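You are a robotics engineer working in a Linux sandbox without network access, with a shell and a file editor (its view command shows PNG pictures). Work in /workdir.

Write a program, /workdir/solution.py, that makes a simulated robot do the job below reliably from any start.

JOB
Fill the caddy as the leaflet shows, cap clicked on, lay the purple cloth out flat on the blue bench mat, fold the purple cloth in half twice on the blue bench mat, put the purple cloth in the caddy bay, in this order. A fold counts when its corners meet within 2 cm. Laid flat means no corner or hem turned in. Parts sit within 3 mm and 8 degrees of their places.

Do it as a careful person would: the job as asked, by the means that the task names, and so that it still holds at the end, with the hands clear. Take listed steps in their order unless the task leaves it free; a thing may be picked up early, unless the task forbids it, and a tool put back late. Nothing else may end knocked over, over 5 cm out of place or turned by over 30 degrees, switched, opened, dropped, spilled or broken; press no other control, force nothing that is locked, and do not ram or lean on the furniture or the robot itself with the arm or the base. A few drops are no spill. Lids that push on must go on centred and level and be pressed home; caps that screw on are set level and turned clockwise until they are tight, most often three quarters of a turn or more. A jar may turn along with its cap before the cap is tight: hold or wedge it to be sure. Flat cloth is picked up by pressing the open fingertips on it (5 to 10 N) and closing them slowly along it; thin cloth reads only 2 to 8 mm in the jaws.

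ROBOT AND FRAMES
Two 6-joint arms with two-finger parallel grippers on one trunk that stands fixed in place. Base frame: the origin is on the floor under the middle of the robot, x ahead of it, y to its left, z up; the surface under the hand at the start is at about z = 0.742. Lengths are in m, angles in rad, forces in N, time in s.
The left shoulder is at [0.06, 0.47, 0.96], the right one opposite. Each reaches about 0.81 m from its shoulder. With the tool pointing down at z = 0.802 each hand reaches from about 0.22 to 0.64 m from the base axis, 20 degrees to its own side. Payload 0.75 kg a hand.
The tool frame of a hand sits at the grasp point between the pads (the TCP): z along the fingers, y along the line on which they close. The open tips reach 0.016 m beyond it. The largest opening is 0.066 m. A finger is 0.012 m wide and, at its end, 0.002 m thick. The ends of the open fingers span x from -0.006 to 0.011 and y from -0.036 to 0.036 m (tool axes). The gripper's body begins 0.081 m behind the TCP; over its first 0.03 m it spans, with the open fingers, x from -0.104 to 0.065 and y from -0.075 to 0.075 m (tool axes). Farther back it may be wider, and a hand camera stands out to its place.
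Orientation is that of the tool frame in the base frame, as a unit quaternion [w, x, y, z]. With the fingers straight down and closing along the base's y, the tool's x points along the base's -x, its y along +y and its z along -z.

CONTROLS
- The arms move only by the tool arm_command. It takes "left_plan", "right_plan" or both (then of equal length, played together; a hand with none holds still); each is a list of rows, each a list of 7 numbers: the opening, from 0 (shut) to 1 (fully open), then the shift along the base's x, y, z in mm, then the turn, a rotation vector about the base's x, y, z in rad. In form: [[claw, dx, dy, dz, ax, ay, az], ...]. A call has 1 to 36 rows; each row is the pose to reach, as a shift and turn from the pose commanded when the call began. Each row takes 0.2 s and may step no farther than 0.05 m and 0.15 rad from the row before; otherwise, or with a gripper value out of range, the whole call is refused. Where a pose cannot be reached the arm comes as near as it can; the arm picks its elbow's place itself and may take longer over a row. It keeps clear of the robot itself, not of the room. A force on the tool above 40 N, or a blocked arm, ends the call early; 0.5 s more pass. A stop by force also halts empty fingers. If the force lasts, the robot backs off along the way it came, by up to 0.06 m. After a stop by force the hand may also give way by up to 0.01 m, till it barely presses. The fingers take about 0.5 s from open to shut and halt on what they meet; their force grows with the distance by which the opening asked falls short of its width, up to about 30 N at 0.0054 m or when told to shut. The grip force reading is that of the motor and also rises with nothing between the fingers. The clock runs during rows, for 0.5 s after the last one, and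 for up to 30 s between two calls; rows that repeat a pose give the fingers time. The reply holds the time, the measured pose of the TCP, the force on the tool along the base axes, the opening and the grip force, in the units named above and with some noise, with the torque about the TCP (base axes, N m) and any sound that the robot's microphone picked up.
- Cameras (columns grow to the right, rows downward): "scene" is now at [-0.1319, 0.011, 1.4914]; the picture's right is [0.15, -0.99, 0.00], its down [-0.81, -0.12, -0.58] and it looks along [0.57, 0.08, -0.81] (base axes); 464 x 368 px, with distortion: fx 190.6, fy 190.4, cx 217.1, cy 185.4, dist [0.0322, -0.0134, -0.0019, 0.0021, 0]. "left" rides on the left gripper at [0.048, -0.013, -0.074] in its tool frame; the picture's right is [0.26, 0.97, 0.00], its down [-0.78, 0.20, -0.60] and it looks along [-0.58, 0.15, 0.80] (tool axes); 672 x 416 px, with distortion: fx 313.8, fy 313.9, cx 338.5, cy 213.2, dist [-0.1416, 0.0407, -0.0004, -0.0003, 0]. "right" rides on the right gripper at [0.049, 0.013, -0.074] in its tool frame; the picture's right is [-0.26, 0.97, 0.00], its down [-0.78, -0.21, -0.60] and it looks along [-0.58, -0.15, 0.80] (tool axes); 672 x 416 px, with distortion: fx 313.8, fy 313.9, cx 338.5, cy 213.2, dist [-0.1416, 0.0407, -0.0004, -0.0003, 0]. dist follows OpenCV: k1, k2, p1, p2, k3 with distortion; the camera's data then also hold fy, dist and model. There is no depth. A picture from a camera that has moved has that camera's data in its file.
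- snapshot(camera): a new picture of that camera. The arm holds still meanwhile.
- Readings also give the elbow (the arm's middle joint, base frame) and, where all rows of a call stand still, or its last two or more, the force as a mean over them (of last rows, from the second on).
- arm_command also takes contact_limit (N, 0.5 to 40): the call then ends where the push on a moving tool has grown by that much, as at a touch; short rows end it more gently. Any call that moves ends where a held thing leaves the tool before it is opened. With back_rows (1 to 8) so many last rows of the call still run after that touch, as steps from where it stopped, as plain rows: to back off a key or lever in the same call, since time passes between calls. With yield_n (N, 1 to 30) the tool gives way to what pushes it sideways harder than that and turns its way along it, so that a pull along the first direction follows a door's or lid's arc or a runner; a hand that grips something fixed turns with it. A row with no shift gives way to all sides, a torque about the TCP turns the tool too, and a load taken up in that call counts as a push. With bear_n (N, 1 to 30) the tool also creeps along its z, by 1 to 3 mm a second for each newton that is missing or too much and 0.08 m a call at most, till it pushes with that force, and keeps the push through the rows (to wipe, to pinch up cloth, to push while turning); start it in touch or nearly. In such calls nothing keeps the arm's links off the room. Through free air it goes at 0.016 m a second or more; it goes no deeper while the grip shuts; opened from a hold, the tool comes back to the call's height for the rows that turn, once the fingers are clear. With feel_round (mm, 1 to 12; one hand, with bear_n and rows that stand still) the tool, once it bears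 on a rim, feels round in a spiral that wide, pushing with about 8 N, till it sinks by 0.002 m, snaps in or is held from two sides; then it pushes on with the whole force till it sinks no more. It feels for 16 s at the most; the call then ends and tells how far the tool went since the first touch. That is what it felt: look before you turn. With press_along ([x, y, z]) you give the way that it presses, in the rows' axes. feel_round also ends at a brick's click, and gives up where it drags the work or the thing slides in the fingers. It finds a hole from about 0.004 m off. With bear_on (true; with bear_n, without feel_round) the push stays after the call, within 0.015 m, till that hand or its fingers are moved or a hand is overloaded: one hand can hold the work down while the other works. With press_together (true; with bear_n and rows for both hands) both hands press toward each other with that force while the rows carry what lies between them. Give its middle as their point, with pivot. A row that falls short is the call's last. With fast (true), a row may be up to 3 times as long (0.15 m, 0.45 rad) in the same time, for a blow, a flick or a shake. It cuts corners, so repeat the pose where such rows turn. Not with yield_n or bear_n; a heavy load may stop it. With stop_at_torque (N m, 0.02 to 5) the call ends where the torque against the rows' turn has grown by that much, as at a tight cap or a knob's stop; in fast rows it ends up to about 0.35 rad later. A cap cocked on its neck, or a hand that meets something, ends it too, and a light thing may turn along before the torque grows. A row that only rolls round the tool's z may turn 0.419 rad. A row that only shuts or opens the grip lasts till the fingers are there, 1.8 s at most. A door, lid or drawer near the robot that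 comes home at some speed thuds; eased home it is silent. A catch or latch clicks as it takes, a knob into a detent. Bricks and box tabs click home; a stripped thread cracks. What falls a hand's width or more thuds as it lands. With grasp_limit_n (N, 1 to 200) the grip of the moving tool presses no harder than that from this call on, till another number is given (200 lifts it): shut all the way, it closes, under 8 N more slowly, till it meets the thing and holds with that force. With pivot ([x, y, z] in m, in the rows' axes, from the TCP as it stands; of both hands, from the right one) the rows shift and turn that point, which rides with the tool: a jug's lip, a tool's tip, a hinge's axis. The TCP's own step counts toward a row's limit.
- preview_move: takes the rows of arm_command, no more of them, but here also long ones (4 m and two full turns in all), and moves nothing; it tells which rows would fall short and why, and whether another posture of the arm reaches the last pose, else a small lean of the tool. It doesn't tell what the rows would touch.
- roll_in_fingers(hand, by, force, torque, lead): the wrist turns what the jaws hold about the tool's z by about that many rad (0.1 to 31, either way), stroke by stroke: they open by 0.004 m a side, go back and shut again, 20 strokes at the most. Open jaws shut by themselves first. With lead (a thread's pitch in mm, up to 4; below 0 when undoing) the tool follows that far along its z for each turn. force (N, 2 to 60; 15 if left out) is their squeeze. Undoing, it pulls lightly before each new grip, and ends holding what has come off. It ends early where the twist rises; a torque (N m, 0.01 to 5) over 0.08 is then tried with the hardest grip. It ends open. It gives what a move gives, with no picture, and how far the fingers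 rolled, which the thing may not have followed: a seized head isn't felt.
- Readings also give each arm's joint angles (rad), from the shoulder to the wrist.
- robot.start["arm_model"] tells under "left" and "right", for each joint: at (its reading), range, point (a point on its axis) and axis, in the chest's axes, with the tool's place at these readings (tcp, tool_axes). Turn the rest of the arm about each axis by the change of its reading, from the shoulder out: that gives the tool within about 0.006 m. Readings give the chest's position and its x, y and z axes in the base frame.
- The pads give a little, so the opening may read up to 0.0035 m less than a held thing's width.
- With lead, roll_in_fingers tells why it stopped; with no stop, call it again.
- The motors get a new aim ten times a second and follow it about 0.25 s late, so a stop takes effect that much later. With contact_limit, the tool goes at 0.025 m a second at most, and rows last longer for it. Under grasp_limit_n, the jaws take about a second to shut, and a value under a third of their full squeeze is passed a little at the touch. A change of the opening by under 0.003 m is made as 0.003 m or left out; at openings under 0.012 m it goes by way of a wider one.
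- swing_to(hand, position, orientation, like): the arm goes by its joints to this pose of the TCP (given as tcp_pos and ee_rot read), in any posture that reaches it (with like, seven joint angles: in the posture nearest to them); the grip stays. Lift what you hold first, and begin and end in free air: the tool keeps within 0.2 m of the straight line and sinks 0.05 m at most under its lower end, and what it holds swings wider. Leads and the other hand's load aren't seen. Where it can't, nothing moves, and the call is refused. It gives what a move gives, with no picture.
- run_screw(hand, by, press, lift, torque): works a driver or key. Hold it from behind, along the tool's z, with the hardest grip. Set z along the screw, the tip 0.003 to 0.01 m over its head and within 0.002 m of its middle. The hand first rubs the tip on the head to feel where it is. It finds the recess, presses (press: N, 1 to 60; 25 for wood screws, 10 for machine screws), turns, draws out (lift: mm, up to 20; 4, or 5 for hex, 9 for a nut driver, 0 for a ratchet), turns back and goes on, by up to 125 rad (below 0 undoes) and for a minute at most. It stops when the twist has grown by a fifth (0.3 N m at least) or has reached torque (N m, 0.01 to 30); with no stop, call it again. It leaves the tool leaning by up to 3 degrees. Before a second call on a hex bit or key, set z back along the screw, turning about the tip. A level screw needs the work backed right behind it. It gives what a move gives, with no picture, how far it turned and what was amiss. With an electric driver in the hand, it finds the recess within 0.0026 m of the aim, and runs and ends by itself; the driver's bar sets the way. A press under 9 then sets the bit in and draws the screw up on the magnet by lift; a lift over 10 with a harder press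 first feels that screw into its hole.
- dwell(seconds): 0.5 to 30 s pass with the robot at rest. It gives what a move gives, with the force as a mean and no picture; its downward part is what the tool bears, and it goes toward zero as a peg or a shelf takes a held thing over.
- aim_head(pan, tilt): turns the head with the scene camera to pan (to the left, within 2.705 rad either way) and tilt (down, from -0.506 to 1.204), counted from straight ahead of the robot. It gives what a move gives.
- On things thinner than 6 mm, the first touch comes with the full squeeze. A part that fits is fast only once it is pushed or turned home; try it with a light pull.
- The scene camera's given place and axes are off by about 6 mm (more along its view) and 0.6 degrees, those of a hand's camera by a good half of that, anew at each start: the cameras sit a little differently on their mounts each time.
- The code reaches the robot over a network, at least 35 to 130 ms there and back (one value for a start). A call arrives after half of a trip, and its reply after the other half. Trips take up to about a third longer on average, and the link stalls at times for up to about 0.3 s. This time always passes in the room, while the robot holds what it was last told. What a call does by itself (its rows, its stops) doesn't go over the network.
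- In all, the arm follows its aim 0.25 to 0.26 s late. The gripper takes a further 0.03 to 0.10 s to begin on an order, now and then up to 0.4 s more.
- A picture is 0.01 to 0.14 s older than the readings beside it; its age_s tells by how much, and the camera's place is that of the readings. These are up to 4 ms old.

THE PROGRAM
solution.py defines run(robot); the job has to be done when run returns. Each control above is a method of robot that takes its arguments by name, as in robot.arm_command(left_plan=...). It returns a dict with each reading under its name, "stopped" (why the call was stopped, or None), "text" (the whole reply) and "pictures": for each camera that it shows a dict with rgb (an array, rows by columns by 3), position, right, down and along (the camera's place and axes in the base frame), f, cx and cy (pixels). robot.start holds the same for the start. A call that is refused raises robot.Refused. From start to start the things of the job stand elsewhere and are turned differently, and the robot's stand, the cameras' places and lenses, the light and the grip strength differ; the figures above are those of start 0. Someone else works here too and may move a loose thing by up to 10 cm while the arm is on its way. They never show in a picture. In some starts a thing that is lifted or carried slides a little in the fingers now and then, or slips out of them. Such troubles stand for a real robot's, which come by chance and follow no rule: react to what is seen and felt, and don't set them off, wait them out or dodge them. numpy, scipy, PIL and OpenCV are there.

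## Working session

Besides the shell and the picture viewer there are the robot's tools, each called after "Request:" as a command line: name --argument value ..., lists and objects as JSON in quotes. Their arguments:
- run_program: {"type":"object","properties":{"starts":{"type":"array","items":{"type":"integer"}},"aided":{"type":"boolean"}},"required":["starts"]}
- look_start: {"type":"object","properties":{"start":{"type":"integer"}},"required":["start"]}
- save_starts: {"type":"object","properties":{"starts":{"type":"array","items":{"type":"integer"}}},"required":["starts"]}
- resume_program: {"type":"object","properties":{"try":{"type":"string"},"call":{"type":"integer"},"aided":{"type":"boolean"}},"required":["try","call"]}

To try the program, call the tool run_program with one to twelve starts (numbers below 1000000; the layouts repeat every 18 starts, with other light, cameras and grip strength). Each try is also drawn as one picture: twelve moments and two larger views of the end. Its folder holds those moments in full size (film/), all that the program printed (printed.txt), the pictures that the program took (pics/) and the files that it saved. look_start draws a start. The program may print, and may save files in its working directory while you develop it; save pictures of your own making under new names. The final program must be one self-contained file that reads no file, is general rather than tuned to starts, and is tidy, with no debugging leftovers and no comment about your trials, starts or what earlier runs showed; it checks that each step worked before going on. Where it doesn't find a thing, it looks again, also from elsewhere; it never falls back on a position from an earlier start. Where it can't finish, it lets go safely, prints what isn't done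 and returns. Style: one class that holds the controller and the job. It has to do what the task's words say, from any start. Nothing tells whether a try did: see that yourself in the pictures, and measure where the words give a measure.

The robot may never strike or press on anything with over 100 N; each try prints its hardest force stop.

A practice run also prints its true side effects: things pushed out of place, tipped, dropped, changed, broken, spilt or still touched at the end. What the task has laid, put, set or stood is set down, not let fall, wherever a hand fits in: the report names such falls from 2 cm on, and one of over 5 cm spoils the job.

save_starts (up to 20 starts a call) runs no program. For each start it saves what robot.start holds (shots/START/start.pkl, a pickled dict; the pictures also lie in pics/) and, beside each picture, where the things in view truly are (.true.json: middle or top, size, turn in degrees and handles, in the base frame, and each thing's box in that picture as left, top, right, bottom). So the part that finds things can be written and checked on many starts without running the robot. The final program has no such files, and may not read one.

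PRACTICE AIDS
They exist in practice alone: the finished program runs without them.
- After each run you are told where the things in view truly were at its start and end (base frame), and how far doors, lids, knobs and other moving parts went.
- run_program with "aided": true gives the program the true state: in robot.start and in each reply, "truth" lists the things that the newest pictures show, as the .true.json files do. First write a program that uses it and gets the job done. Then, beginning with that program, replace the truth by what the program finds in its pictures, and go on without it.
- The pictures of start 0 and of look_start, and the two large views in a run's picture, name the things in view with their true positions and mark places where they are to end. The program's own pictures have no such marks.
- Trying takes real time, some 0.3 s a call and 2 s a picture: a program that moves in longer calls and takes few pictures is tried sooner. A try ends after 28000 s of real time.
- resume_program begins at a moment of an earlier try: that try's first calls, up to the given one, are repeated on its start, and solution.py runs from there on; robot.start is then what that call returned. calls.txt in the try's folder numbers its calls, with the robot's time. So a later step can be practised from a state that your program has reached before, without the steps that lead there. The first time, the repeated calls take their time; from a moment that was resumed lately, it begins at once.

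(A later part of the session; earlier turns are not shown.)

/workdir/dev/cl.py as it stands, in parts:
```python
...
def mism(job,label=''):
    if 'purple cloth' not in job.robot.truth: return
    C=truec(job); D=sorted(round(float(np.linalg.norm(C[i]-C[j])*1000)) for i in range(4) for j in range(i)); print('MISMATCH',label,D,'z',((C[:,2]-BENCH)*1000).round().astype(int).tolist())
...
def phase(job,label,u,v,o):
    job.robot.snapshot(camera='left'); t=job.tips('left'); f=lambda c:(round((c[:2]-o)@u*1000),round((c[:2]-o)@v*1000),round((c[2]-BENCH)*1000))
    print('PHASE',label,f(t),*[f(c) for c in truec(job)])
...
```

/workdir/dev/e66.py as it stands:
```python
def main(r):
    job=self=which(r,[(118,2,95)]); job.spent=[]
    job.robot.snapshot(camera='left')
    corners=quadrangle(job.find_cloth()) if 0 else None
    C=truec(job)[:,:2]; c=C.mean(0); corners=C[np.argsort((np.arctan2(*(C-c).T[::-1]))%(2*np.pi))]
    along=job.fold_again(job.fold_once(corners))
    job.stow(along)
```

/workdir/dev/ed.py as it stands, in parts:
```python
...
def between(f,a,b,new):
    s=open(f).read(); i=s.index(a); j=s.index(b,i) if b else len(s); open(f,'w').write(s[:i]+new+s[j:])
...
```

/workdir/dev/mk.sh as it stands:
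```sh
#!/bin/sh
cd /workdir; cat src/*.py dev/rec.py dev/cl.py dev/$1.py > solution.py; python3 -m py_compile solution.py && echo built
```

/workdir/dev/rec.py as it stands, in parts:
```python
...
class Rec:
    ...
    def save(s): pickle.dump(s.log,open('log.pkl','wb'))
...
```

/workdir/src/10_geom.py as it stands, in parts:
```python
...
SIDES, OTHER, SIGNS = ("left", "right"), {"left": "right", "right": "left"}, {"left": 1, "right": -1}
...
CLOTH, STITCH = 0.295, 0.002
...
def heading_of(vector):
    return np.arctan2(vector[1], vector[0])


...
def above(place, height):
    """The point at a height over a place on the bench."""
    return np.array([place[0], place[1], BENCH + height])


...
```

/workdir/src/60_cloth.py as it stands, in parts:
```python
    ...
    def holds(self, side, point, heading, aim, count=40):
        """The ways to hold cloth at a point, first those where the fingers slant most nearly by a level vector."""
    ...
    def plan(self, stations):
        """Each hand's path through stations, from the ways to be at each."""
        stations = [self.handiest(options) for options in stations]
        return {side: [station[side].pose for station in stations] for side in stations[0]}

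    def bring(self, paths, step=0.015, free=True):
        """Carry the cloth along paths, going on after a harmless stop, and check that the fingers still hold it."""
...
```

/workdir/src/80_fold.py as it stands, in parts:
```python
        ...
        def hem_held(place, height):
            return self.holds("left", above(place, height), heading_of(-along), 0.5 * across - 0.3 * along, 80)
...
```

View /workdir/pics/a.png

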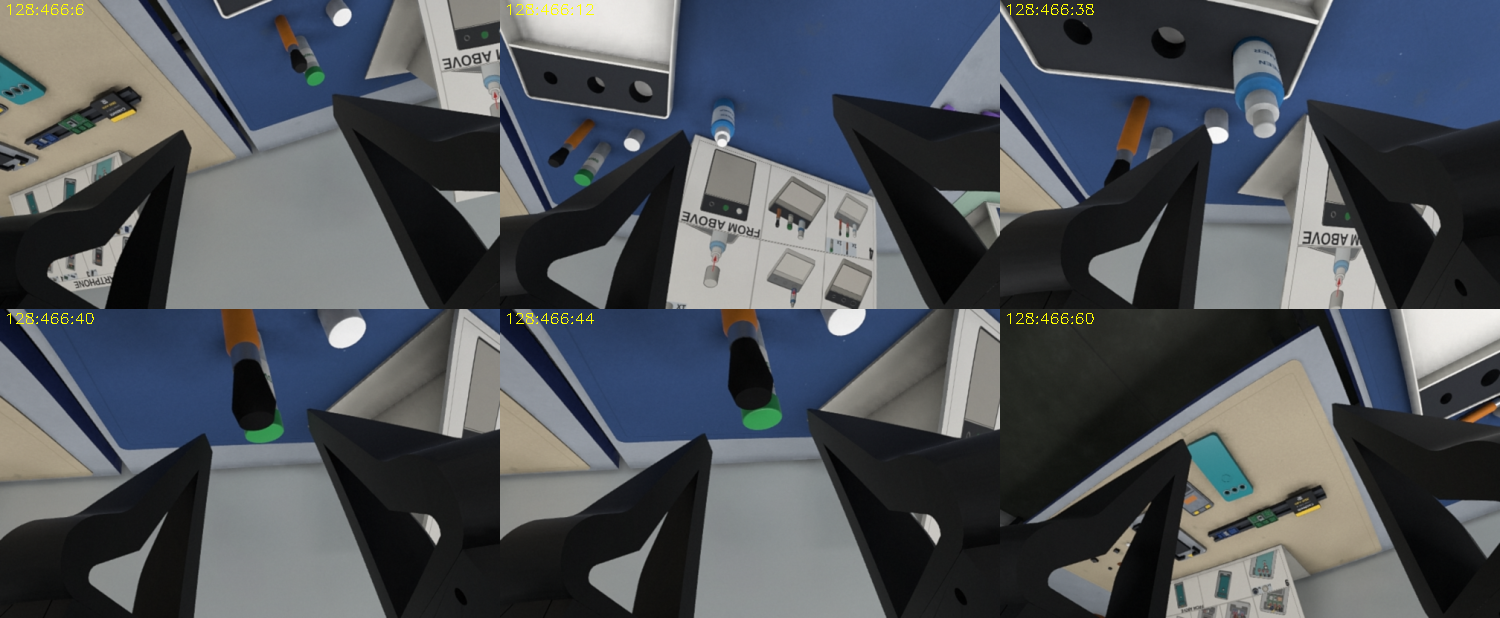

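```bash
cd /workdir; cat > dev/tile.py <<'E'
import sys,glob
from PIL import Image,ImageDraw
cols,w=int(sys.argv[1]),int(sys.argv[2]); fs=sys.argv[3:]
ims=[Image.open(f).convert('RGB') for f in fs]; h=int(w*ims[0].height/ims[0].width)
S=Image.new('RGB',(cols*w,h*((len(fs)+cols-1)//cols)))
for i,(f,im) in enumerate(zip(fs,ims)):
    im=im.resize((w,h)); ImageDraw.Draw(im).text((2,2),f[-22:],fill='yellow'); S.paste(im,(i%cols*w,i//cols*h))
S.save('/workdir/pics/a.png')
E
cd runs/129_start2/pics; python3 /workdir/dev/tile.py 3 520 146_left.png 148_left.png 161_left.png 164_left.png 165_right.png 175_left.png 177_left.png 180_left.png 184_left.png; cat ../log.txt | tail -40 | cut -c1-220; cat /workdir/dev/cl.py | head -80
```

```text
  #42 t=326.4 arm_command r n=3 p=[0.4132, -0.0355, 0.7603] F=[-4.2, -2.5, 5.4] gap=0.0438 gf=0.3 {'bear_n': 6, 'press_along': [0, 0, -1]} w=7.0 
  #43 t=334.6 arm_command r n=11 p=[0.4144, -0.0337, 0.7603] F=[-2.0, -0.2, 7.8] gap=0.0029 gf=10.7 {'bear_n': 6, 'press_along': [0, 0, -1]} w=41.2 
  #44 t=336.4 arm_command r n=5 p=[0.4131, -0.0347, 0.7869] F=[-1.3, -0.9, -1.9] gap=0.0026 gf=10.3  w=10.5 
    pinched [0.0026]
  #45 t=343.9 arm_command l n=20 p=[0.3124, 0.1176, 0.92] F=[1.9, -3.4, -1.0] gap=0.0024 gf=32.6 r n=20 p=[0.4107, 0.1073, 0.8988] F=[-2.7, -4.1, 0.9] gap=0.0026 gf=10.8  w=36.2 
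  #46 snapshot {'camera': 'left'}
PHASE lifted (184, -46, 166) (242, -102, 71) (168, -111, 75) (169, -106, 76) (206, -92, 44)
  #47 t=349.4 arm_command l n=22 p=[0.3136, -0.0682, 0.7626] F=[-1.4, 6.7, 2.5] gap=0.0024 gf=32.9 r n=22 p=[0.4137, -0.0759, 0.7849] F=[4.2, 4.1, -1.4] gap=0.0026 gf=11.0  w=29.5 
  #48 snapshot {'camera': 'left'}
PHASE held (-2, -51, 9) (129, -87, 1) (64, -116, 1) (73, -100, 1) (141, -70, 1)
  #49 t=356.9 arm_command l n=4 p=[0.3178, -0.0673, 0.7653] F=[0.8, -1.1, 3.1] gap=0.0293 gf=0.1 r n=4 p=[0.4143, -0.078, 0.7858] F=[0.5, 0.1, -1.1] gap=0.0295 gf=0.0  w=26.5 
  #50 t=359.1 arm_command l n=7 p=[0.3149, -0.0733, 0.8306] F=[0.2, 0.9, -1.5] gap=0.0297 gf=0.1 r n=7 p=[0.4148, -0.08, 0.8527] F=[-0.3, -0.3, -2.8] gap=0.0295 gf=0.1  w=7.1 
  #51 snapshot {'camera': 'left'}
PHASE gone (-6, -48, 78) (127, -89, 1) (64, -116, 1) (74, -101, 1) (141, -70, 1)
  #52 t=363.3 arm_command r n=16 p=[0.3065, -0.4949, 1.0246] F=[3.4, 0.7, 2.0] gap=0.0295 gf=0.0  w=5.6 
  #53 t=367.1 arm_command l n=14 p=[0.3357, 0.0982, 1.0612] F=[0.0, -0.3, -1.4] gap=0.0658 gf=0.0  w=5.2 
  #54 snapshot {'camera': 'left'}
    look [ 0.4 -0.3 -0.3 -1.7 -1.1 -1.1 -0.1  0.1  0.2 -0.   0.   0.1] 164 361 caddy 0.51
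  #55 t=371.4 arm_command l n=12 p=[0.2572, 0.0132, 1.064] F=[-2.2, 3.8, -1.7] gap=0.0658 gf=0.0  w=2.3 
  #56 snapshot {'camera': 'left'}
    look [ 0.8  0.3 -0.6  0.9 -2.   1.2 -0.1 -0.   0.3 -0.  -0.1  0.4] 60 126 caddy 0.55
VIEWS 54,56 area 0.3 true 0.29 seen 1.0
MISMATCH packet [18, 24, 54, 69, 74, 90] z [1, 1, 1, 1]
   uv [(-15, -4, 1), (-78, -31, 1), (-68, -16, 1), (-1, 15, 1)]
ACT packet [151. 191. 169. 153.] [15. 23.  3.  5.]
Traceback (most recent call last):
  File "solution.py", line 2090, in run
    try: main(r)
         ~~~~^^^
  File "solution.py", line 2164, in main
    job.stow(along)
    ~~~~~~~~^^^^^^^
  File "solution.py", line 2002, in stow
    inward, skew = self.take_packet(along)
                   ~~~~~~~~~~~~~~~~^^^^^^^
  File "solution.py", line 1976, in take_packet
    corners = self.find_packet(along)
  File "solution.py", line 1954, in find_packet
    raise Trouble("the cloth is not neatly folded")
<run_path>.Trouble: the cloth is not neatly folded
def truec(job):
    return np.array(job.robot.truth['purple cloth']['own_corners'])
def seen_cloth(job,views,o):
    r=job.robot; t=r.truth.get('purple cloth',{})
    print('VIEWS',','.join(map(str,[k for k,x in enumerate(r.log) if x[0]=='snapshot'][-len(views):])),'area',o and round(o.area/CLOTH**2,2),'true',t.get('lies_open'),'seen',o and round(o.seen.mean(),2))
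def report(job,what,cs):
    if 'purple cloth' not in job.robot.truth: return print('ACT',what)
    C=truec(job)[:,:2]; print('ACT',what,[(int(np.argmin(np.linalg.norm(C-c.point,axis=1))),round(np.linalg.norm(C-c.point,axis=1).min()*1000)) for c in cs])
def mism(job,label=''):
    if 'purple cloth' not in job.robot.truth: return
    C=truec(job); D=sorted(round(float(np.linalg.norm(C[i]-C[j])*1000)) for i in range(4) for j in range(i)); print('MISMATCH',label,D,'z',((C[:,2]-BENCH)*1000).round().astype(int).tolist())
def uv(job,u,v,o): print('   uv',[(round((c[:2]-o)@u*1000),round((c[:2]-o)@v*1000),round((c[2]-BENCH)*1000)) for c in truec(job)])
def rel(job,side,cs,u):
    C=truec(job); t=job.tips(side); return [[round(1000*v) for v in ((C[c,:2]-t[:2])@u,(C[c,:2]-t[:2])@leftward(u),C[c,2]-t[2])] for c in cs]
def scoop2(self,side,touch,inward,final,force=7,tilt=0.06,keep=0.0):
    inward=np.r_[inward,0]; tilt=tilt*np.sign(cross(bearing(touch.heading),inward))
    self.press({side:hold_pose(above(touch.place,0.003),touch.heading,touch.flip,touch.lean,tilt)},force)
    pin=lambda: self.tips(side)@inward+self.gap(side)/2
    anchor,lead=pin(),0.010; tr=[]
    for _ in range(9):
        gap=self.gap(side); last=gap<0.0195
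        gaps=gap-np.array([0,1,1,1])*(0.007 if not last else gap-final)
        shifts=lead+(gap-gaps[-1])*np.array([0,0.4,0.5,0.5])*(1-keep*last)
        done=self.bear({side:np.outer(shifts,np.r_[inward,0,0,0])},{side:gaps/OPENING},force)
        slip=anchor-pin(); lead=slip*(1.2 if slip>0 else 0.7)+0.010*(not done); tr.append(round(-slip*1000))
        if done and last: break
    return tr
NAMES={'bottle':'screen cleaner bottle','tube':'swab tube','brush':'dust brush','cap':'spray cap'}
def tparts(r,label=''):
    c=r.truth['cleaning caddy']; P=flat_frame((*c['centre'][:2],np.radians(c['yaw']+90))); out=[]
    for n,k in NAMES.items():
        if k not in r.truth: continue
        t=r.truth[k]; l=carry(np.linalg.inv(P),t['centre']); s=SOCKETS['bottle' if n=='cap' else n]
        out.append(f"{n} {((l-(s[0],s[1],0))*1000).round().astype(int).tolist()} t{t['tilt']}")
    print('TRUE',label,'caddy',c['centre'][:2],c['yaw'],'bel',(r.job.belief[33:36]*1000).round(),*out)
def which(r,cands):
    def last(run,s,k): return next(x[2] for x in pickle.load(open(f'/workdir/runs/{run:03d}_start{s}/log.pkl','rb'))[k::-1] if 'right_tcp_pos' in x[2])
    c=min(cands,key=lambda c: sum(abs(np.array(r.start[h+'_tcp_pos'])-last(*c[:3])[h+'_tcp_pos']).sum() for h in SIDES))
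    job=resumed(r,*c[:3]); job.take_reading(r.start)
    for k,v in dict(mistaken=[],head_error=np.zeros(3),last_hem=np.zeros(2)).items(): job.__dict__.setdefault(k,v)
    return job
def hand_uv(job,label,yaw):
    t=job.tips('right'); u=bearing(yaw)[:2]; print('ACT',label,[(round((c[:2]-t[:2])@u*1000),round((c[:2]-t[:2])@leftward(u)*1000),round((c[2]-BENCH)*1000)) for c in truec(job)])
def phase(job,label,u,v,o):
    job.robot.snapshot(camera='left'); t=job.tips('left'); f=lambda c:(round((c[:2]-o)@u*1000),round((c[:2]-o)@v*1000),round((c[2]-BENCH)*1000))
    print('PHASE',label,f(t),*[f(c) for c in truec(job)])
def hanging(job):
    job.robot.snapshot(camera='scene'); t=(job.tips('left')+job.tips('right'))/2; C=truec(job); C=C[np.argsort(C[:,2])[:2]]
    print('ACT hanging',[(round((c[0]-t[0])*1000),round((c[1]-t[1])*1000),round((c[2]-BENCH)*1000)) for c in C])
```

View /workdir/pics/a.png

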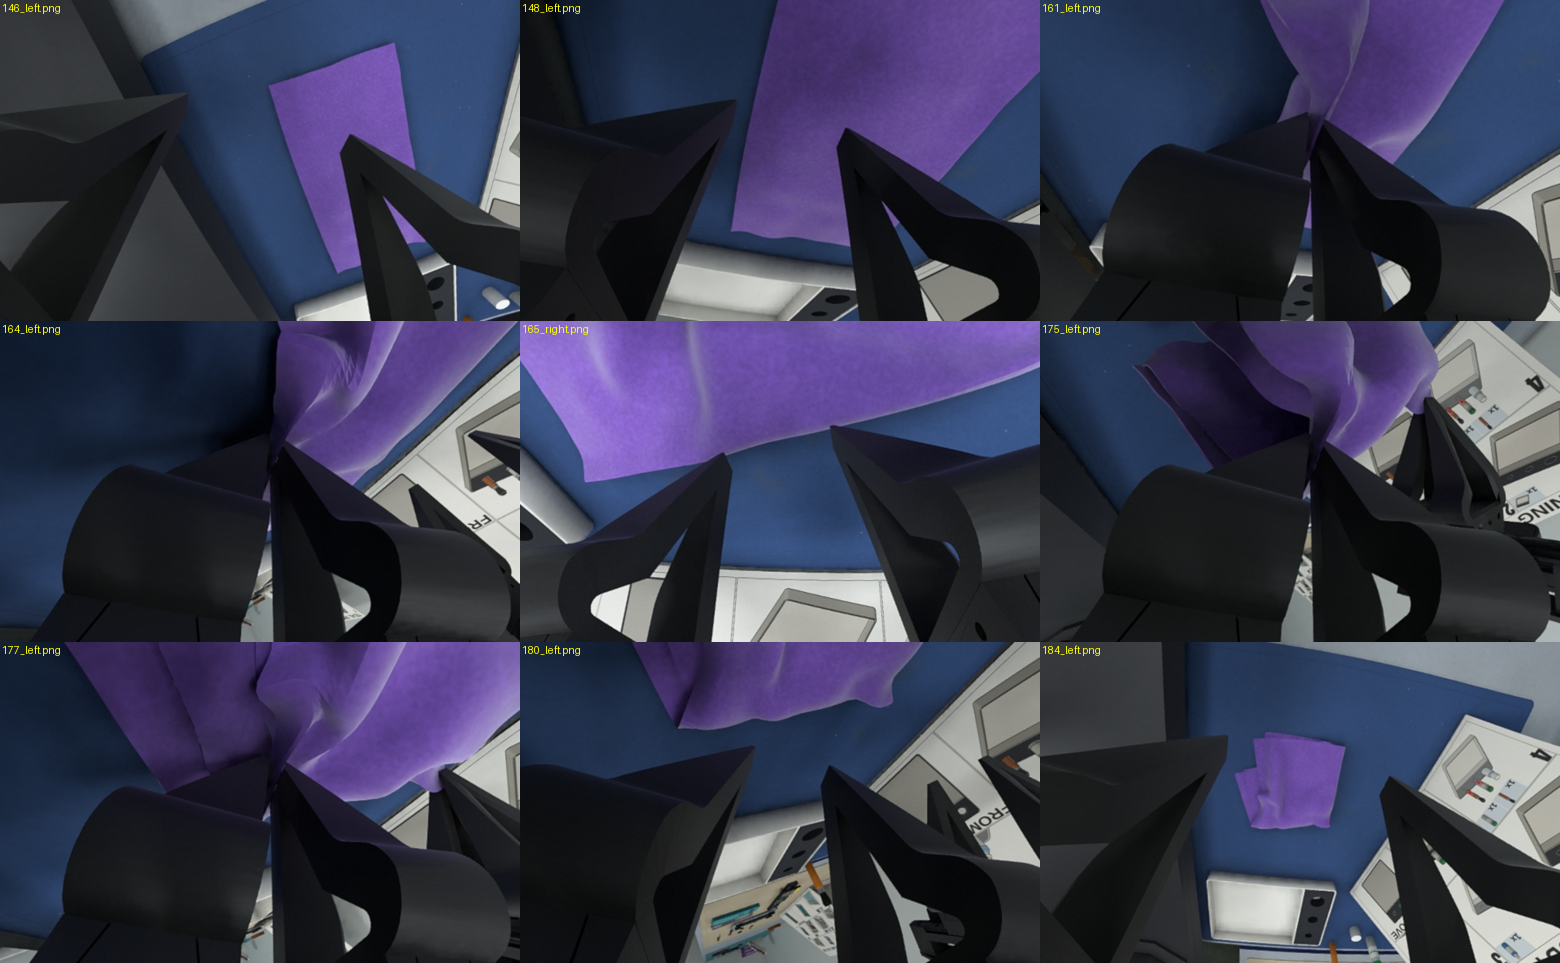

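```bash
cd /workdir; cat src/85_stow.py src/90_job.py; cat dev/rec.py
```

```text
    # ------------------------------------------------------------ stowing

    def bay(self):
        """The frame of the middle of the caddy's bay."""
        return self.landmark("caddy") @ frame((BAY_MIDDLE, 0, 0))

    def spine_touch(self, middle, inward, width):
        """A way to scoop up a width of an edge, with the jaws as square to it as the arm's reach allows."""
        for skew in sorted(np.linspace(-0.75, 0.75, 11), key=abs):
            gap, heading = width / np.cos(skew), heading_of(inward) + skew
            stroke = gap / 2 * bearing(heading)[:2]
            place = middle + (width - OVERHANG - 0.005 * abs(skew)) * inward - stroke
            for touch in self.touches("right", place, heading - np.pi / 2, stroke, gap, [0])[:1]:
                return touch, gap, skew
        raise Trouble("the packet cannot be reached")

    def take_packet(self, along):
        """Scoop up the packet at the middle of its spine; returns the way into the packet and the jaws' skew to that."""
        for width in (0.036, 0.042, 0.047):
            corners = self.find_packet(along)
            inward = leftward(unit(corners[2] - corners[1]))
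            middle = corners[1:3].mean(0) + 0.004 * leftward(inward)
            touch, gap, skew = self.spine_touch(middle, inward, width)
            self.park("left")
            self.hover("right", touch, gap)
            touch.place = touch.place + (self.edge_near("right", middle) - middle) @ inward * inward
            if self.scoop("right", touch, leftward(bearing(touch.heading)[:2])):
                return inward, skew
        raise Trouble("the packet does not come up")

    def towing(self, start, inward, skew):
        """The stations that tow the packet over the bay's left wall; the wrist turns as the packet trails behind it."""
        bay, tail, stations = self.bay(), start + 0.12 * inward, []
        stops = [start, *carry(bay, ((-0.014, 0.19, 0), (-0.004, -0.057, 0)))[:, :2]]
        for place in np.vstack([np.linspace(*ends, int(np.linalg.norm(ends[1] - ends[0]) / 0.03) + 2)[1:]
                                for ends in zip(stops, stops[1:])]):
            back = unit(tail - place)
            tail, skew = place + 0.12 * back, 0.7 * skew
            height = np.interp((place - bay[:2, 3]) @ bay[:2, 1], (-0.057, -0.03, 0.03, 0.08, 0.125, 0.2),
                               (0.024, 0.035, 0.055, 0.072, 0.072, 0.028))
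            stations.append({"right": self.holds("right", above(place, height), heading_of(back) - np.pi / 2 + skew, 0.4 * back, 1)})
        return stations

    def stow(self, along):
        """Tow the packet into the bay, so that its layers stay as they lie, and see that it lies within the walls."""
        inward, skew = self.take_packet(along)
        self.bring(self.plan(self.towing(self.tips("right")[:2], inward, skew)))
        self.cloth = self.bay()[:2, 3]
        self.release(["right"], 0.3)
        self.go("right", shifted(self.tool("right"), UP * 0.03 - 0.06 * self.tool("right")[:3, 2]), step=0.015)
        outline = self.find_cloth()
        beyond = outside(self.bay(), (BAY_HALF, BAY_HALF), outline.points)
        mism(self,f'stowed {beyond.max():.3f} {outline.area/CLOTH**2:.2f}'); uv(self,*self.bay()[:2,:2].T,self.bay()[:2,3])
        if np.mean(beyond > 0.015) > 0.2 or not 0.2 < outline.area / CLOTH ** 2 < 0.34:
            raise Trouble("the cloth does not lie folded in the bay")

    # ------------------------------------------------------------ the job

    def put_cloth_away(self):
        """Lay the cloth flat, fold it twice and stow it; after a mishap, begin again with laying it flat."""
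        for _ in range(3):
            corners = self.lay_flat()
            print('DONE flat',(np.linalg.norm(truec(self)-np.roll(truec(self),1,0),axis=1)*1000).round(),((truec(self)[:,2]-BENCH)*1000).round(),self.robot.truth['purple cloth'].get('lies_open'))
            try:
                return self.stow(self.fold_again(self.fold_once(corners)))
            except Trouble as trouble:
                print('TROUBLE',trouble)
                self.put_down()
        raise Trouble("the cloth could not be folded and stowed")

    def withdraw(self):
        """Set down whatever the hands hold and take them clear."""
        if self.held:
            self.set_aside()
        self.put_down()
        for side in SIDES:
            self.park(side)

    def work(self):
        """Do the steps in their order; where one fails, let go and tell what is not done."""
        steps = [("finding the things", self.survey)]
        steps += [(f"putting the {name} in its place", partial(self.fit_in, name)) for name in ("bottle", "cap", "tube", "brush")]
        steps += [("finding the cloth", self.survey_left), ("laying flat, folding and stowing the cloth", self.put_cloth_away)]
        try:
            while steps:
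                steps[0][1]()
                steps.pop(0)
        except (Trouble, self.robot.Refused) as trouble:
            print(f"Not done: {'; '.join(label for label, _ in steps)} ({trouble})")
        try:
            self.withdraw()
        except (Trouble, self.robot.Refused) as trouble:
            print(f"Not done: taking the hands clear ({trouble})")


def run(robot):
    CaddyJob(robot).work()

# ---- development harness
import pickle, time, builtins
np.set_printoptions(precision=4,suppress=True,linewidth=200)
_f=open('log.txt','w')
def print(*a,**k): builtins.print(*a,**k,file=_f,flush=True)
def dumps_state(job):
    d={k:v for k,v in vars(job).items() if k not in('robot','reading','views')}
    d['arms']={h:SimpleNamespace(**{k:v for k,v in vars(a).items() if k!='first_picture'}) for h,a in job.arms.items()}
    return pickle.dumps(d)
T0,WALL=time.time(),1560
class Rec:
    def __init__(s,robot):
        s.robot=robot; s.start=robot.start; s.Refused=robot.Refused; s.log=[]; s.truth={}; s.job=None; s.keep('start',{},robot.start)
    def keep(s,name,kw,r):
        for t in r.get('truth') or []: s.truth[t['name']]=t
        r=dict(r)
        if 'pictures' in r: r['pictures']={c:dict(p,rgb=cv2.imencode('.png',np.ascontiguousarray(p['rgb'][...,::-1]))[1].tobytes()) for c,p in r['pictures'].items()}
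        if s.job is not None: r['state']=dumps_state(s.job)
        s.log.append((name,kw,r))
    def __getattr__(s,name):
        def f(**kw):
            t=time.time(); r=getattr(s.robot,name)(**kw); r['wall']=time.time()-t
            s.keep(name,kw,r)
            if time.time()-T0>WALL: raise RuntimeError('wall time over')
            if 'clock' in r:
                keys=('clock','left_','right_','chest','head pan')
                extra=' | '.join(l for l in r['text'].split('\n') if not l.startswith(keys) and 'joints allow' not in l)
                hs=[h for h in SIDES if h+'_plan' in kw]
                print(f"  #{len(s.log)-1} t={r['clock']} {name}",*[f"{h[0]} n={len(kw[h+'_plan'])} p={r[h+'_tcp_pos']} F={r[h+'_contact_force']} gap={r[h+'_finger_gap']} gf={r[h+'_finger_force']}" for h in hs],{k:v for k,v in kw.items() if not k.endswith('_plan')} or '',f"w={r['wall']:.1f}",extra[:300])
            else: print(f"  #{len(s.log)-1} {name} {kw if name=='snapshot' else ''}")
            return r
        return f
    def save(s): pickle.dump(s.log,open('log.pkl','wb'))
def run(robot):
    r=Rec(robot)
    try: main(r)
    except Exception:
        import traceback; traceback.print_exc(file=_f); builtins.print(traceback.format_exc().strip().split("\n")[-1][-100:])
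    finally: r.save()
_B=[[0.642,-0.187],[0.648,-0.327],[0.667,-0.368],[0.497,-0.221],[0.631,-0.42],[0.647,-0.424],[0.472,-0.297],[0.524,-0.116],[0.514,-0.4],[0.522,-0.335],[0.729,-0.419],[0.661,-0.244],[0.5,-0.089],[0.531,-0.405],[0.588,-0.456],[0.437,-0.096],[0.549,-0.109],[0.605,-0.136]]
def layout(r): return int(np.argmin(np.linalg.norm(np.array(_B)-r.truth['screen cleaner bottle']['centre'][:2],axis=1)))
def corners(r):
    c=r.truth['purple cloth']; C=np.array(c['own_corners']); print('CLOTH',C.round(3).tolist(),'sides',np.linalg.norm(C-np.roll(C,-1,0),axis=1).round(3),{k:v for k,v in c.items() if k not in('name','centre','corners','own_corners','box')}); return C
def resumed(r,run,start,call):
    """job with the state saved at a snapshot of an earlier try; call counts in that try's own log"""
    log=pickle.load(open(f'/workdir/runs/{run:03d}_start{start}/log.pkl','rb'))
    job=CaddyJob.__new__(CaddyJob); job.__dict__.update(pickle.loads(log[call][2]['state'])); job.robot=r; r.job=job
    job.__dict__.setdefault('gains',{c:np.ones(3) for c in ('scene',*SIDES)})
    job.reading=next((x[2] for x in log[call::-1] if 'left_tcp_pos' in x[2]))
    first=pickle.load(open(f'/workdir/shots/{start%18}/start.pkl','rb'))
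    for h,a in job.arms.items(): a.first_picture=a.first_picture if hasattr(a,'first_picture') else first['pictures'][h]
    for x in log[:call+1]:
        for t in x[2].get('truth') or []: r.truth[t['name']]=t
    return job
```

```bash
cd /workdir; cat src/60_cloth.py; sed -n 1,60p src/10_geom.py
```

```text
    # ------------------------------------------------------------ seeing the cloth

    def survey_left(self):
        """Learn how the left arm truly stands."""
        mat = self.landmark("mat")
        sights = [(carry(mat, (-0.22, 0.3, 0)), (-0.6, -0.3)), (carry(mat, (-0.02, 0.3, 0)), (0.3, 0.6)),
                  (carry(mat, (-0.15, -0.05, 0)), (0.2, 0.5)), (self.landmark("caddy")[:3, 3], (-0.4, 0, 0.4))]
        self.park("right")
        self.calibrate("left", [self.viewpoint("left", ring(point, 0.1), swings) for point, swings in sights])

    def viewpoint(self, side, points, swings):
        """The pose from which the hand's camera sees most of these points on the bench, and steeply."""
        arm, points = self.arms[side], np.c_[points, np.full(len(points), BENCH)]
        lens = self.make_view(side, arm.first_picture)
        clear = cv2.erode(finger_mask(lens, arm.mount, OPENING, 4), np.ones((21, 21), np.uint8), borderValue=0)
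        centre, options = (points.min(0) + points.max(0)) / 2, []
        for swing, lean, rise, height in product(swings, np.arange(-0.3, 0.85, 0.1), (0.1, 0.3), (0.27, 0.33, 0.39)):
            camera = tool_pose((0, 0, 0), self.heading(side, centre) + swing, lean) @ arm.mount
            ray = camera[:3, :3] @ (0, -rise, 1)
            camera = frame(centre + ray * height / ray[2], camera[:3, :3])
            past_trunk = points[:, 0] + (camera[0, 3] - points[:, 0]) * (TRUNK_TOP - BENCH) / height > TRUNK_FRONT + 0.015
            shown = sample(clear, project(lens, points, camera)) * past_trunk
            options.append((shown.mean() - 0.4 * np.linalg.norm(ray[:2] / ray[2]), camera @ np.linalg.inv(arm.mount)))
        obstacles = self.obstacles(arm=OTHER[side])
        for _, pose in sorted(options, key=lambda option: -option[0]):
            if self.reaches(side, pose) and self.clearance(obstacles, hand_points(OPENING), [pose]) > 0.025:
                return pose
        raise Trouble("there is no way to look at the cloth")

    def view_cloth(self, side, centre):
        """Take pictures of the cloth from above until its whole outline is seen."""
        views, wanted = [], ring(centre, 0.16)
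        self.park(OTHER[side])
        for swings in ((-0.7, -0.4), (0.4, 0.7), *[np.arange(-1.2, 1.3, 0.4)] * 2):
            self.travel(side, self.viewpoint(side, wanted, swings), grip=1.0)
            views.append(self.look(side))
            outline = cloth_outline(views)
            if outline is None or (len(views) > 1 and outline.seen.mean() > 0.99):
                break
            unseen = outline.points[~outline.seen]
            wanted = np.vstack([outline.points[::8 if len(views) == 1 else 40], unseen, unseen + 0.03 * unit(unseen - outline.centre)])
        seen_cloth(self, views, outline)
        return outline

    def find_cloth(self):
        """The cloth's outline: looked for where it was last, then with the head, then all over the bench."""
        for place in (self.cloth, None, (0.35, 0.0), (0.4, 0.3), (0.4, -0.3)):
            if place is None:
                for side in SIDES:
                    self.park(side)
                glimpse = cloth_outline([self.snapshot("scene")], cell=0.003)
                place = glimpse and glimpse.centre
            outline = None if place is None else self.view_cloth("left" if place[1] > -0.12 else "right", np.array(place))
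            if outline:
                self.cloth = outline.centre
                return outline
        raise Trouble("the cloth is nowhere to be seen")

    def close_up(self, side, place, reach=0.12):
        """The cloth's outline round a place, from close by and as the arm's readings place it."""
        view = self.look(side)
        view.pose = self.tool(side) @ self.arms[side].mount
        outline = cloth_outline([view], place - reach, place + reach, 0.001)
        if outline is None or np.linalg.norm(outline.points[outline.seen] - place, axis=1).min(initial=1) > 0.025:
            raise Trouble("the cloth is not where it was")
        return outline

    def edge_near(self, side, place):
        """The point of the cloth's edge that is nearest to a place."""
        outline = self.close_up(side, place)
        points = outline.points[outline.seen]
        return points[np.argmin(np.linalg.norm(points - place, axis=1))]

    # ------------------------------------------------------------ handling the cloth

    def tips(self, side):
        return carry(self.tool(side), TIP)

    def holds_cloth(self, side):
        return 0.0008 < self.gap(side) < 0.016

    def touches(self, side, place, heading, stroke=(0, 0), gap=PINCH, flips=(0, 1)):
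        """The ways to set the fingertips on a place, closing across a heading, and draw them along; the handiest first."""
        obstacles, points, found = self.obstacles(), hand_points(gap), []
        for flip, lean in product(flips, np.arange(-0.6, 0.65, 0.1)):
            pose = hold_pose(above(place, 0.002), heading, flip, lean)
            way = [shifted(pose, lift) for lift in (UP * 0.07, UP * 0.004, (*stroke, 0.004), (*stroke, 0.07))]
            room = self.clearance(obstacles, points, way, 0.035) if self.reaches(side, *way) else 0
            if room > 0.003:
                cost = abs(lean - 0.1 * (-1) ** flip) + 0.15 * abs(posture(self.arms[side], pose)[5]) + 2 * ramp(room, 0.011, 0.003)
                found.append(SimpleNamespace(pose=pose, place=place, heading=heading, flip=flip, lean=lean, cost=cost))
        return sorted(found, key=lambda touch: touch.cost)

    def holds(self, side, point, heading, aim, count=40):
        """The ways to hold cloth at a point, first those where the fingers slant most nearly by a level vector."""
        obstacles, points, found = self.obstacles(), hand_points(0.01), []
        wanted = np.arcsin([bearing(heading)[:2] @ aim, cross(bearing(heading), aim)])
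        for cost, lean, tilt in sorted((np.abs(slant - wanted) @ (1, 1.5), *slant)
                                       for slant in product(np.arange(-0.7, 0.75, 0.1), repeat=2)):
            pose = hold_pose(point, heading, self.arms[side].flip, lean, tilt)
            if self.reaches(side, pose) and self.clearance(obstacles, points, [shifted(pose, UP * 0.01)]) > 0.012:
                found.append(SimpleNamespace(pose=pose, cost=cost))
                if len(found) == count:
                    break
        return found

    @staticmethod
    def handiest(options):
        """The handiest of each hand's ways that leave room between the hands."""
        points = hand_points(PINCH)
        for ways in sorted(product(*options.values()), key=lambda ways: sum(way.cost for way in ways)):
            hands = [carry(way.pose, points) for way in ways]
            if len(hands) == 1 or cKDTree(hands[0]).query(hands[1], distance_upper_bound=HAND_ROOM)[0].min() > HAND_ROOM:
                return dict(zip(options, ways))
        raise Trouble("the hands cannot get there")

    def between_hands(self, centre, height, yaw, half, lead=0.0):
        """The ways to hold cloth taut along a yaw, from left to right, with the fingers slanting to its left by lead."""
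        along = bearing(yaw)[:2]
        return {side: self.holds(side, above(centre - sign * half * along, height), yaw + (sign < 0) * np.pi,
                                 0.15 * sign * along + lead * leftward(along)) for side, sign in zip(SIDES, (1, -1))}

    def plan(self, stations):
        """Each hand's path through stations, from the ways to be at each."""
        stations = [self.handiest(options) for options in stations]
        return {side: [station[side].pose for station in stations] for side in stations[0]}

    def bring(self, paths, step=0.015, free=True):
        """Carry the cloth along paths, going on after a harmless stop, and check that the fingers still hold it."""
        for _ in range(3):
            done = self.move(paths, step, free=free)
            if min(self.gap(side) for side in paths) < 0.0008 or "force" in (self.reading["stopped"] or ""):
                break
            misses = np.max([[np.linalg.norm((self.tool(side) - pose)[:3, 3]) for pose in path] for side, path in paths.items()], 0)
            if done or misses[-1] < 0.015:
                return
            paths = {side: path[min(np.argmin(misses) + 1, len(path) - 1):] for side, path in paths.items()}
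        raise Trouble("the cloth was not carried all the way")

    def hover(self, side, touch, gap=PINCH, height=0.06):
        self.arms[side].flip = touch.flip
        self.travel(side, shifted(touch.pose, UP * height), grip=gap / OPENING)

    def bear(self, changes, grips=None, force=6, **options):
        """Keep the fingertips pressed down through rows of shifts and turns about them."""
        commands = {}
        for side, rows in changes.items():
            arm = self.arms[side]
            tips = chain(arm, arm.command)[0] @ frame(TIP)
            commands[side] = [joint_angles(arm, nudge(tips, row) @ frame(-TIP), arm.command)[0] for row in rows]
        return self.send(commands, grips, bear_n=force, press_along=[0, 0, -1], **options)

    def press(self, poses, force=6):
        """Set the fingertips down and press them on the cloth, each pair as level as its pose asks."""
        self.move({side: [shifted(pose, UP * 0.015)] for side, pose in poses.items()}, step=0.015)
        self.move({side: [shifted(pose, UP * -0.007)] for side, pose in poses.items()}, step=0.006, free=False)
        print('     down',[((self.tool(side)-pose)[:3,3]*1000).round(1) for side,pose in poses.items()])
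        if max(np.linalg.norm((self.tool(side) - pose)[:3, 3]) for side, pose in poses.items()) > 0.02:
            raise Trouble("the fingers did not get down to the cloth")
        self.bear({side: np.zeros((4, 6)) for side in poses}, force=force)
        for _ in range(3):
            errors = {side: self.tool(side)[2, 1] - pose[2, 1] for side, pose in poses.items() if self.gap(side) > 0.02}
            turns = {side: np.cross(UP, self.tool(side)[:3, 1]) * (error + 0.004 * np.sign(error))
                     for side, error in errors.items() if abs(error) > 0.007}
            if turns:
                self.bear({side: [np.r_[0, 0, 0, change]] * 3 for side, change in turns.items()}, force=force)

    def lift(self, sides, height=0.07):
        self.move({side: [shifted(self.tool(side), UP * height)] for side in sides}, step=0.015)

    def pinch(self, poses):
        """Press the open fingertips on the cloth, close them slowly along it and lift it; an empty hand tries again, tilted."""
        for force, tilt in ((6, 0), (8, 0.035), (8, -0.035)):
            if tilt:
                self.move({side: [shifted(pose, UP * 0.03)] for side, pose in poses.items()}, grips=dict.fromkeys(poses, PINCH / OPENING))
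            self.press({side: tilted(pose, tilt) for side, pose in poses.items()}, force)
            for _ in range(4):
                gaps = {side: self.gap(side) for side in poses}
                count = int(max(gaps.values()) / 0.0045) + 1
                grips = {side: np.r_[np.linspace(gap / OPENING, 0, count + 1)[1:], 0] for side, gap in gaps.items()}
                if self.bear({side: np.zeros((count + 1, 6)) for side in poses}, grips, force):
                    break
            self.lift(poses, 0.03)
            print('    pinched',[self.gap(side) for side in poses])
            poses = {side: pose for side, pose in poses.items() if self.gap(side) < 0.001}
            if not poses:
                return
        raise Trouble("the pinch took no cloth")

    def scoop(self, side, touch, inward):
        """Pin the cloth with one fingertip, sweep its edge up against that with the other, and lift it; False if none is held."""
        tilt = 0.06 * np.sign(cross(bearing(touch.heading), inward))
        self.press({side: hold_pose(above(touch.place, 0.003), touch.heading, touch.flip, touch.lean, tilt)}, 7)
        inward = np.r_[inward, 0]

        def pin():
            return self.tips(side) @ inward + self.gap(side) / 2
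        anchor, lead = pin(), 0.010
        for _ in range(12):
            gap = self.gap(side)
            gaps = gap - np.array([0, 1, 1, 1]) * (0.007 if gap > 0.0195 else gap)
            shifts = lead + (gap - gaps[-1]) * np.array([0, 0.4, 0.5, 0.5])
            done = self.bear({side: np.outer(shifts, np.r_[inward, 0, 0, 0])}, {side: gaps / OPENING}, 7)
            slip = anchor - pin()
            print('     pin',round(-slip*1000,1),self.gap(side))
            lead = slip * (1.2 if slip > 0 else 0.7) + 0.010 * (not done)
            if done and gaps[-1] == 0 and (self.reading[side + "_finger_force"] > 17 or self.gap(side) < 0.0005):
                break
        self.go(side, shifted(self.tool(side), UP * 0.025 + inward * 0.008), step=0.015)
        print('    pinched scoop',self.gap(side))
        return self.gap(side) >= 0.001

    def scoop_layers(self, side, touch, inward, patch, setback):
        """Scoop up all layers at an edge; if one stays on a patch of the mat, set the others down farther in and say False."""
        if not self.scoop(side, touch, inward):
            return False
        self.bring({side: [shifted(self.tool(side), (*(0.025 * inward), 0.025))]})
        view = self.look(side)
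        pixels = project(view, patch, self.tool(side) @ self.arms[side].mount)
        shown = sample(view.clear, pixels)
        stayed = shown @ sample(view.maps["purple"], pixels) / (shown.sum() + 1)
        print('ACT stayed',round(stayed,2),round(shown.mean(),2),self.gap(side),rel(self,side,range(4),inward))
        if stayed > 0.15:
            self.go(side, shifted(self.tool(side), above(touch.place + setback * inward, 0.008) - self.tips(side)), step=0.015)
            self.release([side])
            self.lift([side], 0.04)
        return stayed <= 0.15

    def release(self, sides, opening=0.45):
        self.send({side: [self.arms[side].command] * 4 for side in sides}, dict.fromkeys(sides, np.arange(1, 5) / 4 * opening))

    def put_down(self):
        """Lower any cloth that the hands hold, clear of the trunk, let go of it and rise."""
        holding = [side for side in SIDES if self.holds_cloth(side)]
        if holding:
            x, _, z = np.min([self.tips(side) for side in holding], 0)
            shift = (np.clip(0.33 - x, 0, max(z - BENCH - 0.035, 0)), 0, min(BENCH + 0.035 - z, 0))
            self.move({side: [shifted(self.tool(side), shift)] for side in holding}, step=0.02, contact_limit=15)
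            self.release(holding)
        low = [side for side in SIDES if self.tips(side)[2] < BENCH + 0.06]
        if low:
            self.lift(low)
"""Fill the cleaning caddy, then spread the purple cloth, fold it twice and stow it."""
from functools import partial
from itertools import permutations, product
from types import SimpleNamespace

import cv2
import numpy as np
from scipy.ndimage import gaussian_filter1d, maximum_filter1d
from scipy.spatial import cKDTree
from scipy.spatial.transform import Rotation

SIDES, OTHER, SIGNS = ("left", "right"), {"left": "right", "right": "left"}, {"left": 1, "right": -1}
UP = np.array([0.0, 0.0, 1.0])

# The bench and its things (m). The caddy's x axis points from its bay to its sockets.
BENCH = 0.742
MAT_HALF = np.array([0.29, 0.34])
CADDY_HALF = np.array([0.135, 0.100])
RIM_HEIGHT, DIVIDER_HEIGHT, FOAM_HEIGHT, FLOOR_HEIGHT = 0.030, 0.029, 0.0278, 0.004
FOAM_NEAR, FOAM_FAR, FOAM_SIDE = 0.0674, 0.1325, 0.0975
BAY_MIDDLE, BAY_HALF = -0.034, 0.097
SOCKETS = {"bottle": (0.1001, 0.060, 0.0157), "tube": (0.1001, 0.0, 0.0117), "brush": (0.1001, -0.060, 0.0087)}
PROFILES = {  # From the foot up: radius and height in mm, and the colour of the surface that begins there.
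    "bottle": [(15, 0, "azure"), (15, 27.6, "light"), (15.4, 27.7, "light"), (15.4, 66, "azure"), (15, 66.1, "azure"),
               (15, 70.2, "azure"), (9.6, 74.4, "light"), (9.6, 86.5, "light"), (6, 86.8, "light"), (6, 98, "light")],
    "tube": [(11, 0, "light"), (11, 31.5, "light"), (11.4, 31.6, "light"), (11.4, 62.2, "light"), (11, 62.3, "light"),
             (11, 71.9, "green"), (12, 72, "green"), (12, 84, "green")],
    "brush": [(8, 0, "orange"), (8, 60, "orange"), (6.4, 65.8, "light"), (6.1, 76, "dark"), (9, 95.6, "dark"),
              (7, 103, "dark")],
    "cap": [(12.5, 0, "light"), (12.5, 28, "light")],
}
GRIP_HEIGHTS = {"bottle": 0.053, "tube": 0.057, "brush": 0.053, "cap": 0.021}
MARKS = {"bottle": ("azure", 0.014), "tube": ("green", 0.078), "brush": ("orange", 0.03), "cap": ("light", 0.014)}
CAP_SEAT, STAND_OFF, TILT = 0.073, 0.075, 0.26
LEAFLET_HALF, LEAFLET_TOP, LEAFLET_FOOT = 0.21, np.array([0.134, 0.0, 0.265]), 0.193
CLOTH, STITCH = 0.295, 0.002
PINCH, BITE, OVERHANG, INSET = 0.044, 0.012, 0.007, 0.05
HANG_HALF = CLOTH / 2 - BITE + 0.002
DOUBLING = ((0.18, 0.135), (0.11, 0.107), (0.035, 0.04), (0, 0.018))  # From the crease's place, and above the bench.

# The robot.
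JOINTS = [0, 1, 3, 4, 5, 6]
UPPER_ARM, FOREARM, HAND, ELBOW_CRANK = 0.3058, 0.300, 0.1996, 0.1955
EASY_RANGE = np.array([(-2.6, -1.5, 0.65, -2.2, 0.22, -2.85), (2.6, 1.15, 3.0, 2.2, 2.1, 2.85)])
DEAD_BAND = np.array([0.005, 0.013, 0.005, 0.002, 0.002, 0.003])
STIFFNESS = np.array([150.0, 260.0, 300.0, 80.0, 110.0, 40.0])
GREY = np.array([0.977, 1.015, 1.008])
TRUNK_FRONT, TRUNK_TOP, HAND_ROOM = 0.158, 0.865, 0.026
OPENING, TIP = 0.066, np.array([0.003, 0.0, 0.016])
FINGER_EDGE = np.array([[13.1, 11.8, -8.0], [8.3, 0.5, 16.8], [-1.6, 0.1, 15.6], [-17.7, 4.4, -30.0]]) / 1000
FINGER_BULK = np.array([[8.3, 2.5, 16.8], [8.3, 0, 16.8], [-1.6, 0, 15.6], [-1.6, 2.5, 15.6], [-25, 6, -50],
                        [16, 5, -50], [15, 19, -21], [15, 40, -30], [15, 50, -48], [-22, 50, -48]]) / 1000
ARM_ERRORS = np.r_[0.025, 0.02, 0.025, 0.06, 0.04, 0.06, 0.04, 0.05, 0.04, [0.0015] * 3, [0.004] * 3]
POSE_NOISE = np.r_[[0.0012] * 3, [0.004] * 3]


class Trouble(Exception):
    """A step could not be done."""
```

```bash
cd /workdir; python3 - <<'E'
exec(open('/workdir/dev/ed.py').read())
between(F,"        end = np.array([start[0], -0.08])","        self.cloth = end + CLOTH / 4 * along",'''        end = np.array([start[0], -0.08])
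        for variant in VARIANTS:
            paths = self.plan([{"left": hem_held(end + back * along - half * across - 0.008 * along * (left < 0.03), left),
                                "right": self.holds("right", above(end + back * along + half * across, right), heading_of(across), 0.3 * along - 0.1 * across, 80)}
                               for back, right, left in variant])
            self.bring({side: paths[side][:2] for side in SIDES})
            phase(self,'lifted',along,across,end)
            self.bring({side: paths[side][2:] for side in SIDES})
            phase(self,'held',along,across,end); mism(self,str(variant))
''')
E
grep -n "self.cloth = end" -B3 -A4 src/80_fold.py; cat dev/ed.py
cat >> dev/e66.py <<'E'

VARIANTS=[((0.13,.15,.15),(0.185,.145,.135),(0.17,.115,.085),(0.11,.085,.06),(0.035,.04,.035),(0,.018,.018)),
 ((0.10,.14,.13),(0.185,.14,.11),(0.175,.10,.065),(0.10,.05,.04),(0,.018,.018)),
 ((0.10,.14,.13),(0.185,.145,.135),(0.17,.10,.09),(0.11,.07,.06),(0.035,.035,.035),(-0.02,.018,.018)),
 ((0.10,.14,.13),(0.185,.145,.135),(0.17,.115,.085),(0.11,.085,.06),(0.035,.04,.035),(0,.018,.018))]
E
sh dev/mk.sh e66
```

```text
93-            phase(self,'lifted',along,across,end)
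94-            self.bring({side: paths[side][2:] for side in SIDES})
95-            phase(self,'held',along,across,end); mism(self,str(variant))
96:        self.cloth = end + CLOTH / 4 * along
97-        self.release(SIDES)
98-        self.lift(SIDES)
99-        phase(self,'gone',along,across,end)
100-        return along
def sub(f,a,b):
    s=open(f).read(); assert s.count(a)==1,(f,a,s.count(a)); open(f,'w').write(s.replace(a,b))
def between(f,a,b,new):
    s=open(f).read(); i=s.index(a); j=s.index(b,i) if b else len(s); open(f,'w').write(s[:i]+new+s[j:])
G,V,CV,R,P,C,S,F,W,J=['/workdir/src/'+n+'.py' for n in('10_geom','20_vision','30_cloth_vision','40_robot','50_parts','60_cloth','70_spread','80_fold','85_stow','90_job')]
built
```

Request:
resume_program --try "118_start2" --call 95 --aided true

```text
start 2: the program ran to its end; ended at 408 s after 69 calls; force stops 0; side effects: none; picture: runs/130_start2/film.png
truly, at the start (base frame, m): screen cleaner bottle middle [0.667, -0.368, 0.791], turned 75.0 degrees; swab tube middle [0.611, -0.435, 0.784], turned -158.0 degrees; dust brush middle [0.513, -0.465, 0.793], turned -114.0 degrees; spray cap middle [0.558, -0.4, 0.756], turned -14.0 degrees; purple cloth middle [0.383, 0.35, 0.755], its own corners [[0.433, 0.407, 0.746], [0.349, 0.379, 0.741], [0.28, 0.267, 0.741], [0.485, 0.322, 0.741]], 26% lying open; blue bench mat top [0.455, -0.15, 0.742], turned -90.0 degrees; caddy bay top [0.301, -0.335, 0.746], turned -90.0 degrees; cleaning caddy middle [0.335, -0.335, 0.757], turned -90.0 degrees; leaflet middle [0.657, -0.084, 0.875], turned -105.0 degrees
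truly, at the end (base frame, m): screen cleaner bottle middle [0.667, -0.368, 0.791], turned 75.0 degrees; swab tube middle [0.611, -0.435, 0.784], turned -158.0 degrees; dust brush middle [0.513, -0.465, 0.793], turned -114.0 degrees; spray cap middle [0.558, -0.4, 0.756], turned -14.0 degrees; purple cloth middle [0.356, -0.031, 0.748], its own corners [[0.307, 0.069, 0.743], [0.267, -0.011, 0.743], [0.265, -0.005, 0.743], [0.335, 0.065, 0.753]], 30% lying open; blue bench mat top [0.455, -0.15, 0.742], turned -90.0 degrees; caddy bay top [0.301, -0.335, 0.746], turned -90.0 degrees; cleaning caddy middle [0.335, -0.335, 0.757], turned -90.0 degrees; back cover middle [0.385, -0.755, 0.748], turned -95.0 degrees; slim battery middle [0.53, -0.665, 0.756], turned -90.0 degrees; main board middle [0.53, -0.755, 0.756], turned -90.0 degrees; board rest middle [0.53, -0.755, 0.747], turned -90.0 degrees
<run_path>.Trouble: the cloth is not neatly folded
```

```bash
cd /workdir; grep -E "^PHASE|stayed|pinched|MISM" runs/130_start2/log.txt | cut -c1-260; cd runs/130_start2/pics; python3 /workdir/dev/tile.py 4 400 $(ls *.png | tail -12)
```

```text
    pinched [0.0024, 0.0026]
MISMATCH half 0.302 0.52 [4, 4, 296, 297, 297, 298] z [3, 9, 6, 1]
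PHASE half (150, -10, 183) (152, 2, 3) (-146, 3, 9) (-145, 5, 6) (151, 5, 1)
    pinched scoop 0.004
ACT stayed 0.0 1.0 0.004 [[-62, 111, -46], [-58, -109, -44], [-57, -108, -45], [-64, 123, -46]]
PHASE scooped (1, 31, 12) (128, 1, 1) (-130, -5, 7) (-128, -4, 4) (114, 6, 1)
    pinched [0.0031]
PHASE lifted (181, -52, 145) (218, -83, 40) (153, -104, 52) (156, -107, 56) (221, -75, 24)
PHASE held (-1, -53, 10) (150, -64, 2) (67, -102, 1) (71, -101, 1) (151, -62, 1)
MISMATCH ((0.13, 0.15, 0.15), (0.185, 0.145, 0.135), (0.17, 0.115, 0.085), (0.11, 0.085, 0.06), (0.035, 0.04, 0.035), (0, 0.018, 0.018)) [2, 5, 87, 89, 92, 94] z [2, 1, 1, 1]
PHASE lifted (178, -54, 120) (214, -74, 13) (153, -89, 24) (155, -95, 25) (200, -66, 1)
PHASE held (-2, -50, 8) (148, -62, 1) (69, -94, 1) (71, -98, 2) (152, -54, 1)
MISMATCH ((0.1, 0.14, 0.13), (0.185, 0.14, 0.11), (0.175, 0.1, 0.065), (0.1, 0.05, 0.04), (0, 0.018, 0.018)) [5, 9, 85, 85, 92, 92] z [1, 1, 2, 1]
PHASE lifted (179, -55, 144) (214, -88, 41) (157, -100, 50) (165, -108, 53) (208, -78, 25)
PHASE held (-21, -51, 9) (128, -61, 1) (48, -99, 1) (52, -103, 1) (133, -54, 1)
MISMATCH ((0.1, 0.14, 0.13), (0.185, 0.145, 0.135), (0.17, 0.1, 0.09), (0.11, 0.07, 0.06), (0.035, 0.035, 0.035), (-0.02, 0.018, 0.018)) [5, 9, 88, 89, 96, 96] z [1, 1, 1, 1]
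PHASE lifted (179, -54, 143) (218, -89, 37) (154, -97, 48) (167, -106, 52) (216, -78, 22)
PHASE held (-2, -53, 9) (148, -60, 1) (69, -98, 1) (74, -100, 1) (144, -31, 11)
MISMATCH ((0.1, 0.14, 0.13), (0.185, 0.145, 0.135), (0.17, 0.115, 0.085), (0.11, 0.085, 0.06), (0.035, 0.04, 0.035), (0, 0.018, 0.018)) [5, 31, 84, 88, 99, 101] z [1, 1, 1, 11]
PHASE gone (-5, -53, 78) (149, -59, 1) (69, -99, 1) (75, -101, 1) (145, -31, 11)
MISMATCH packet [6, 30, 85, 89, 99, 102] z [1, 1, 1, 11]
```

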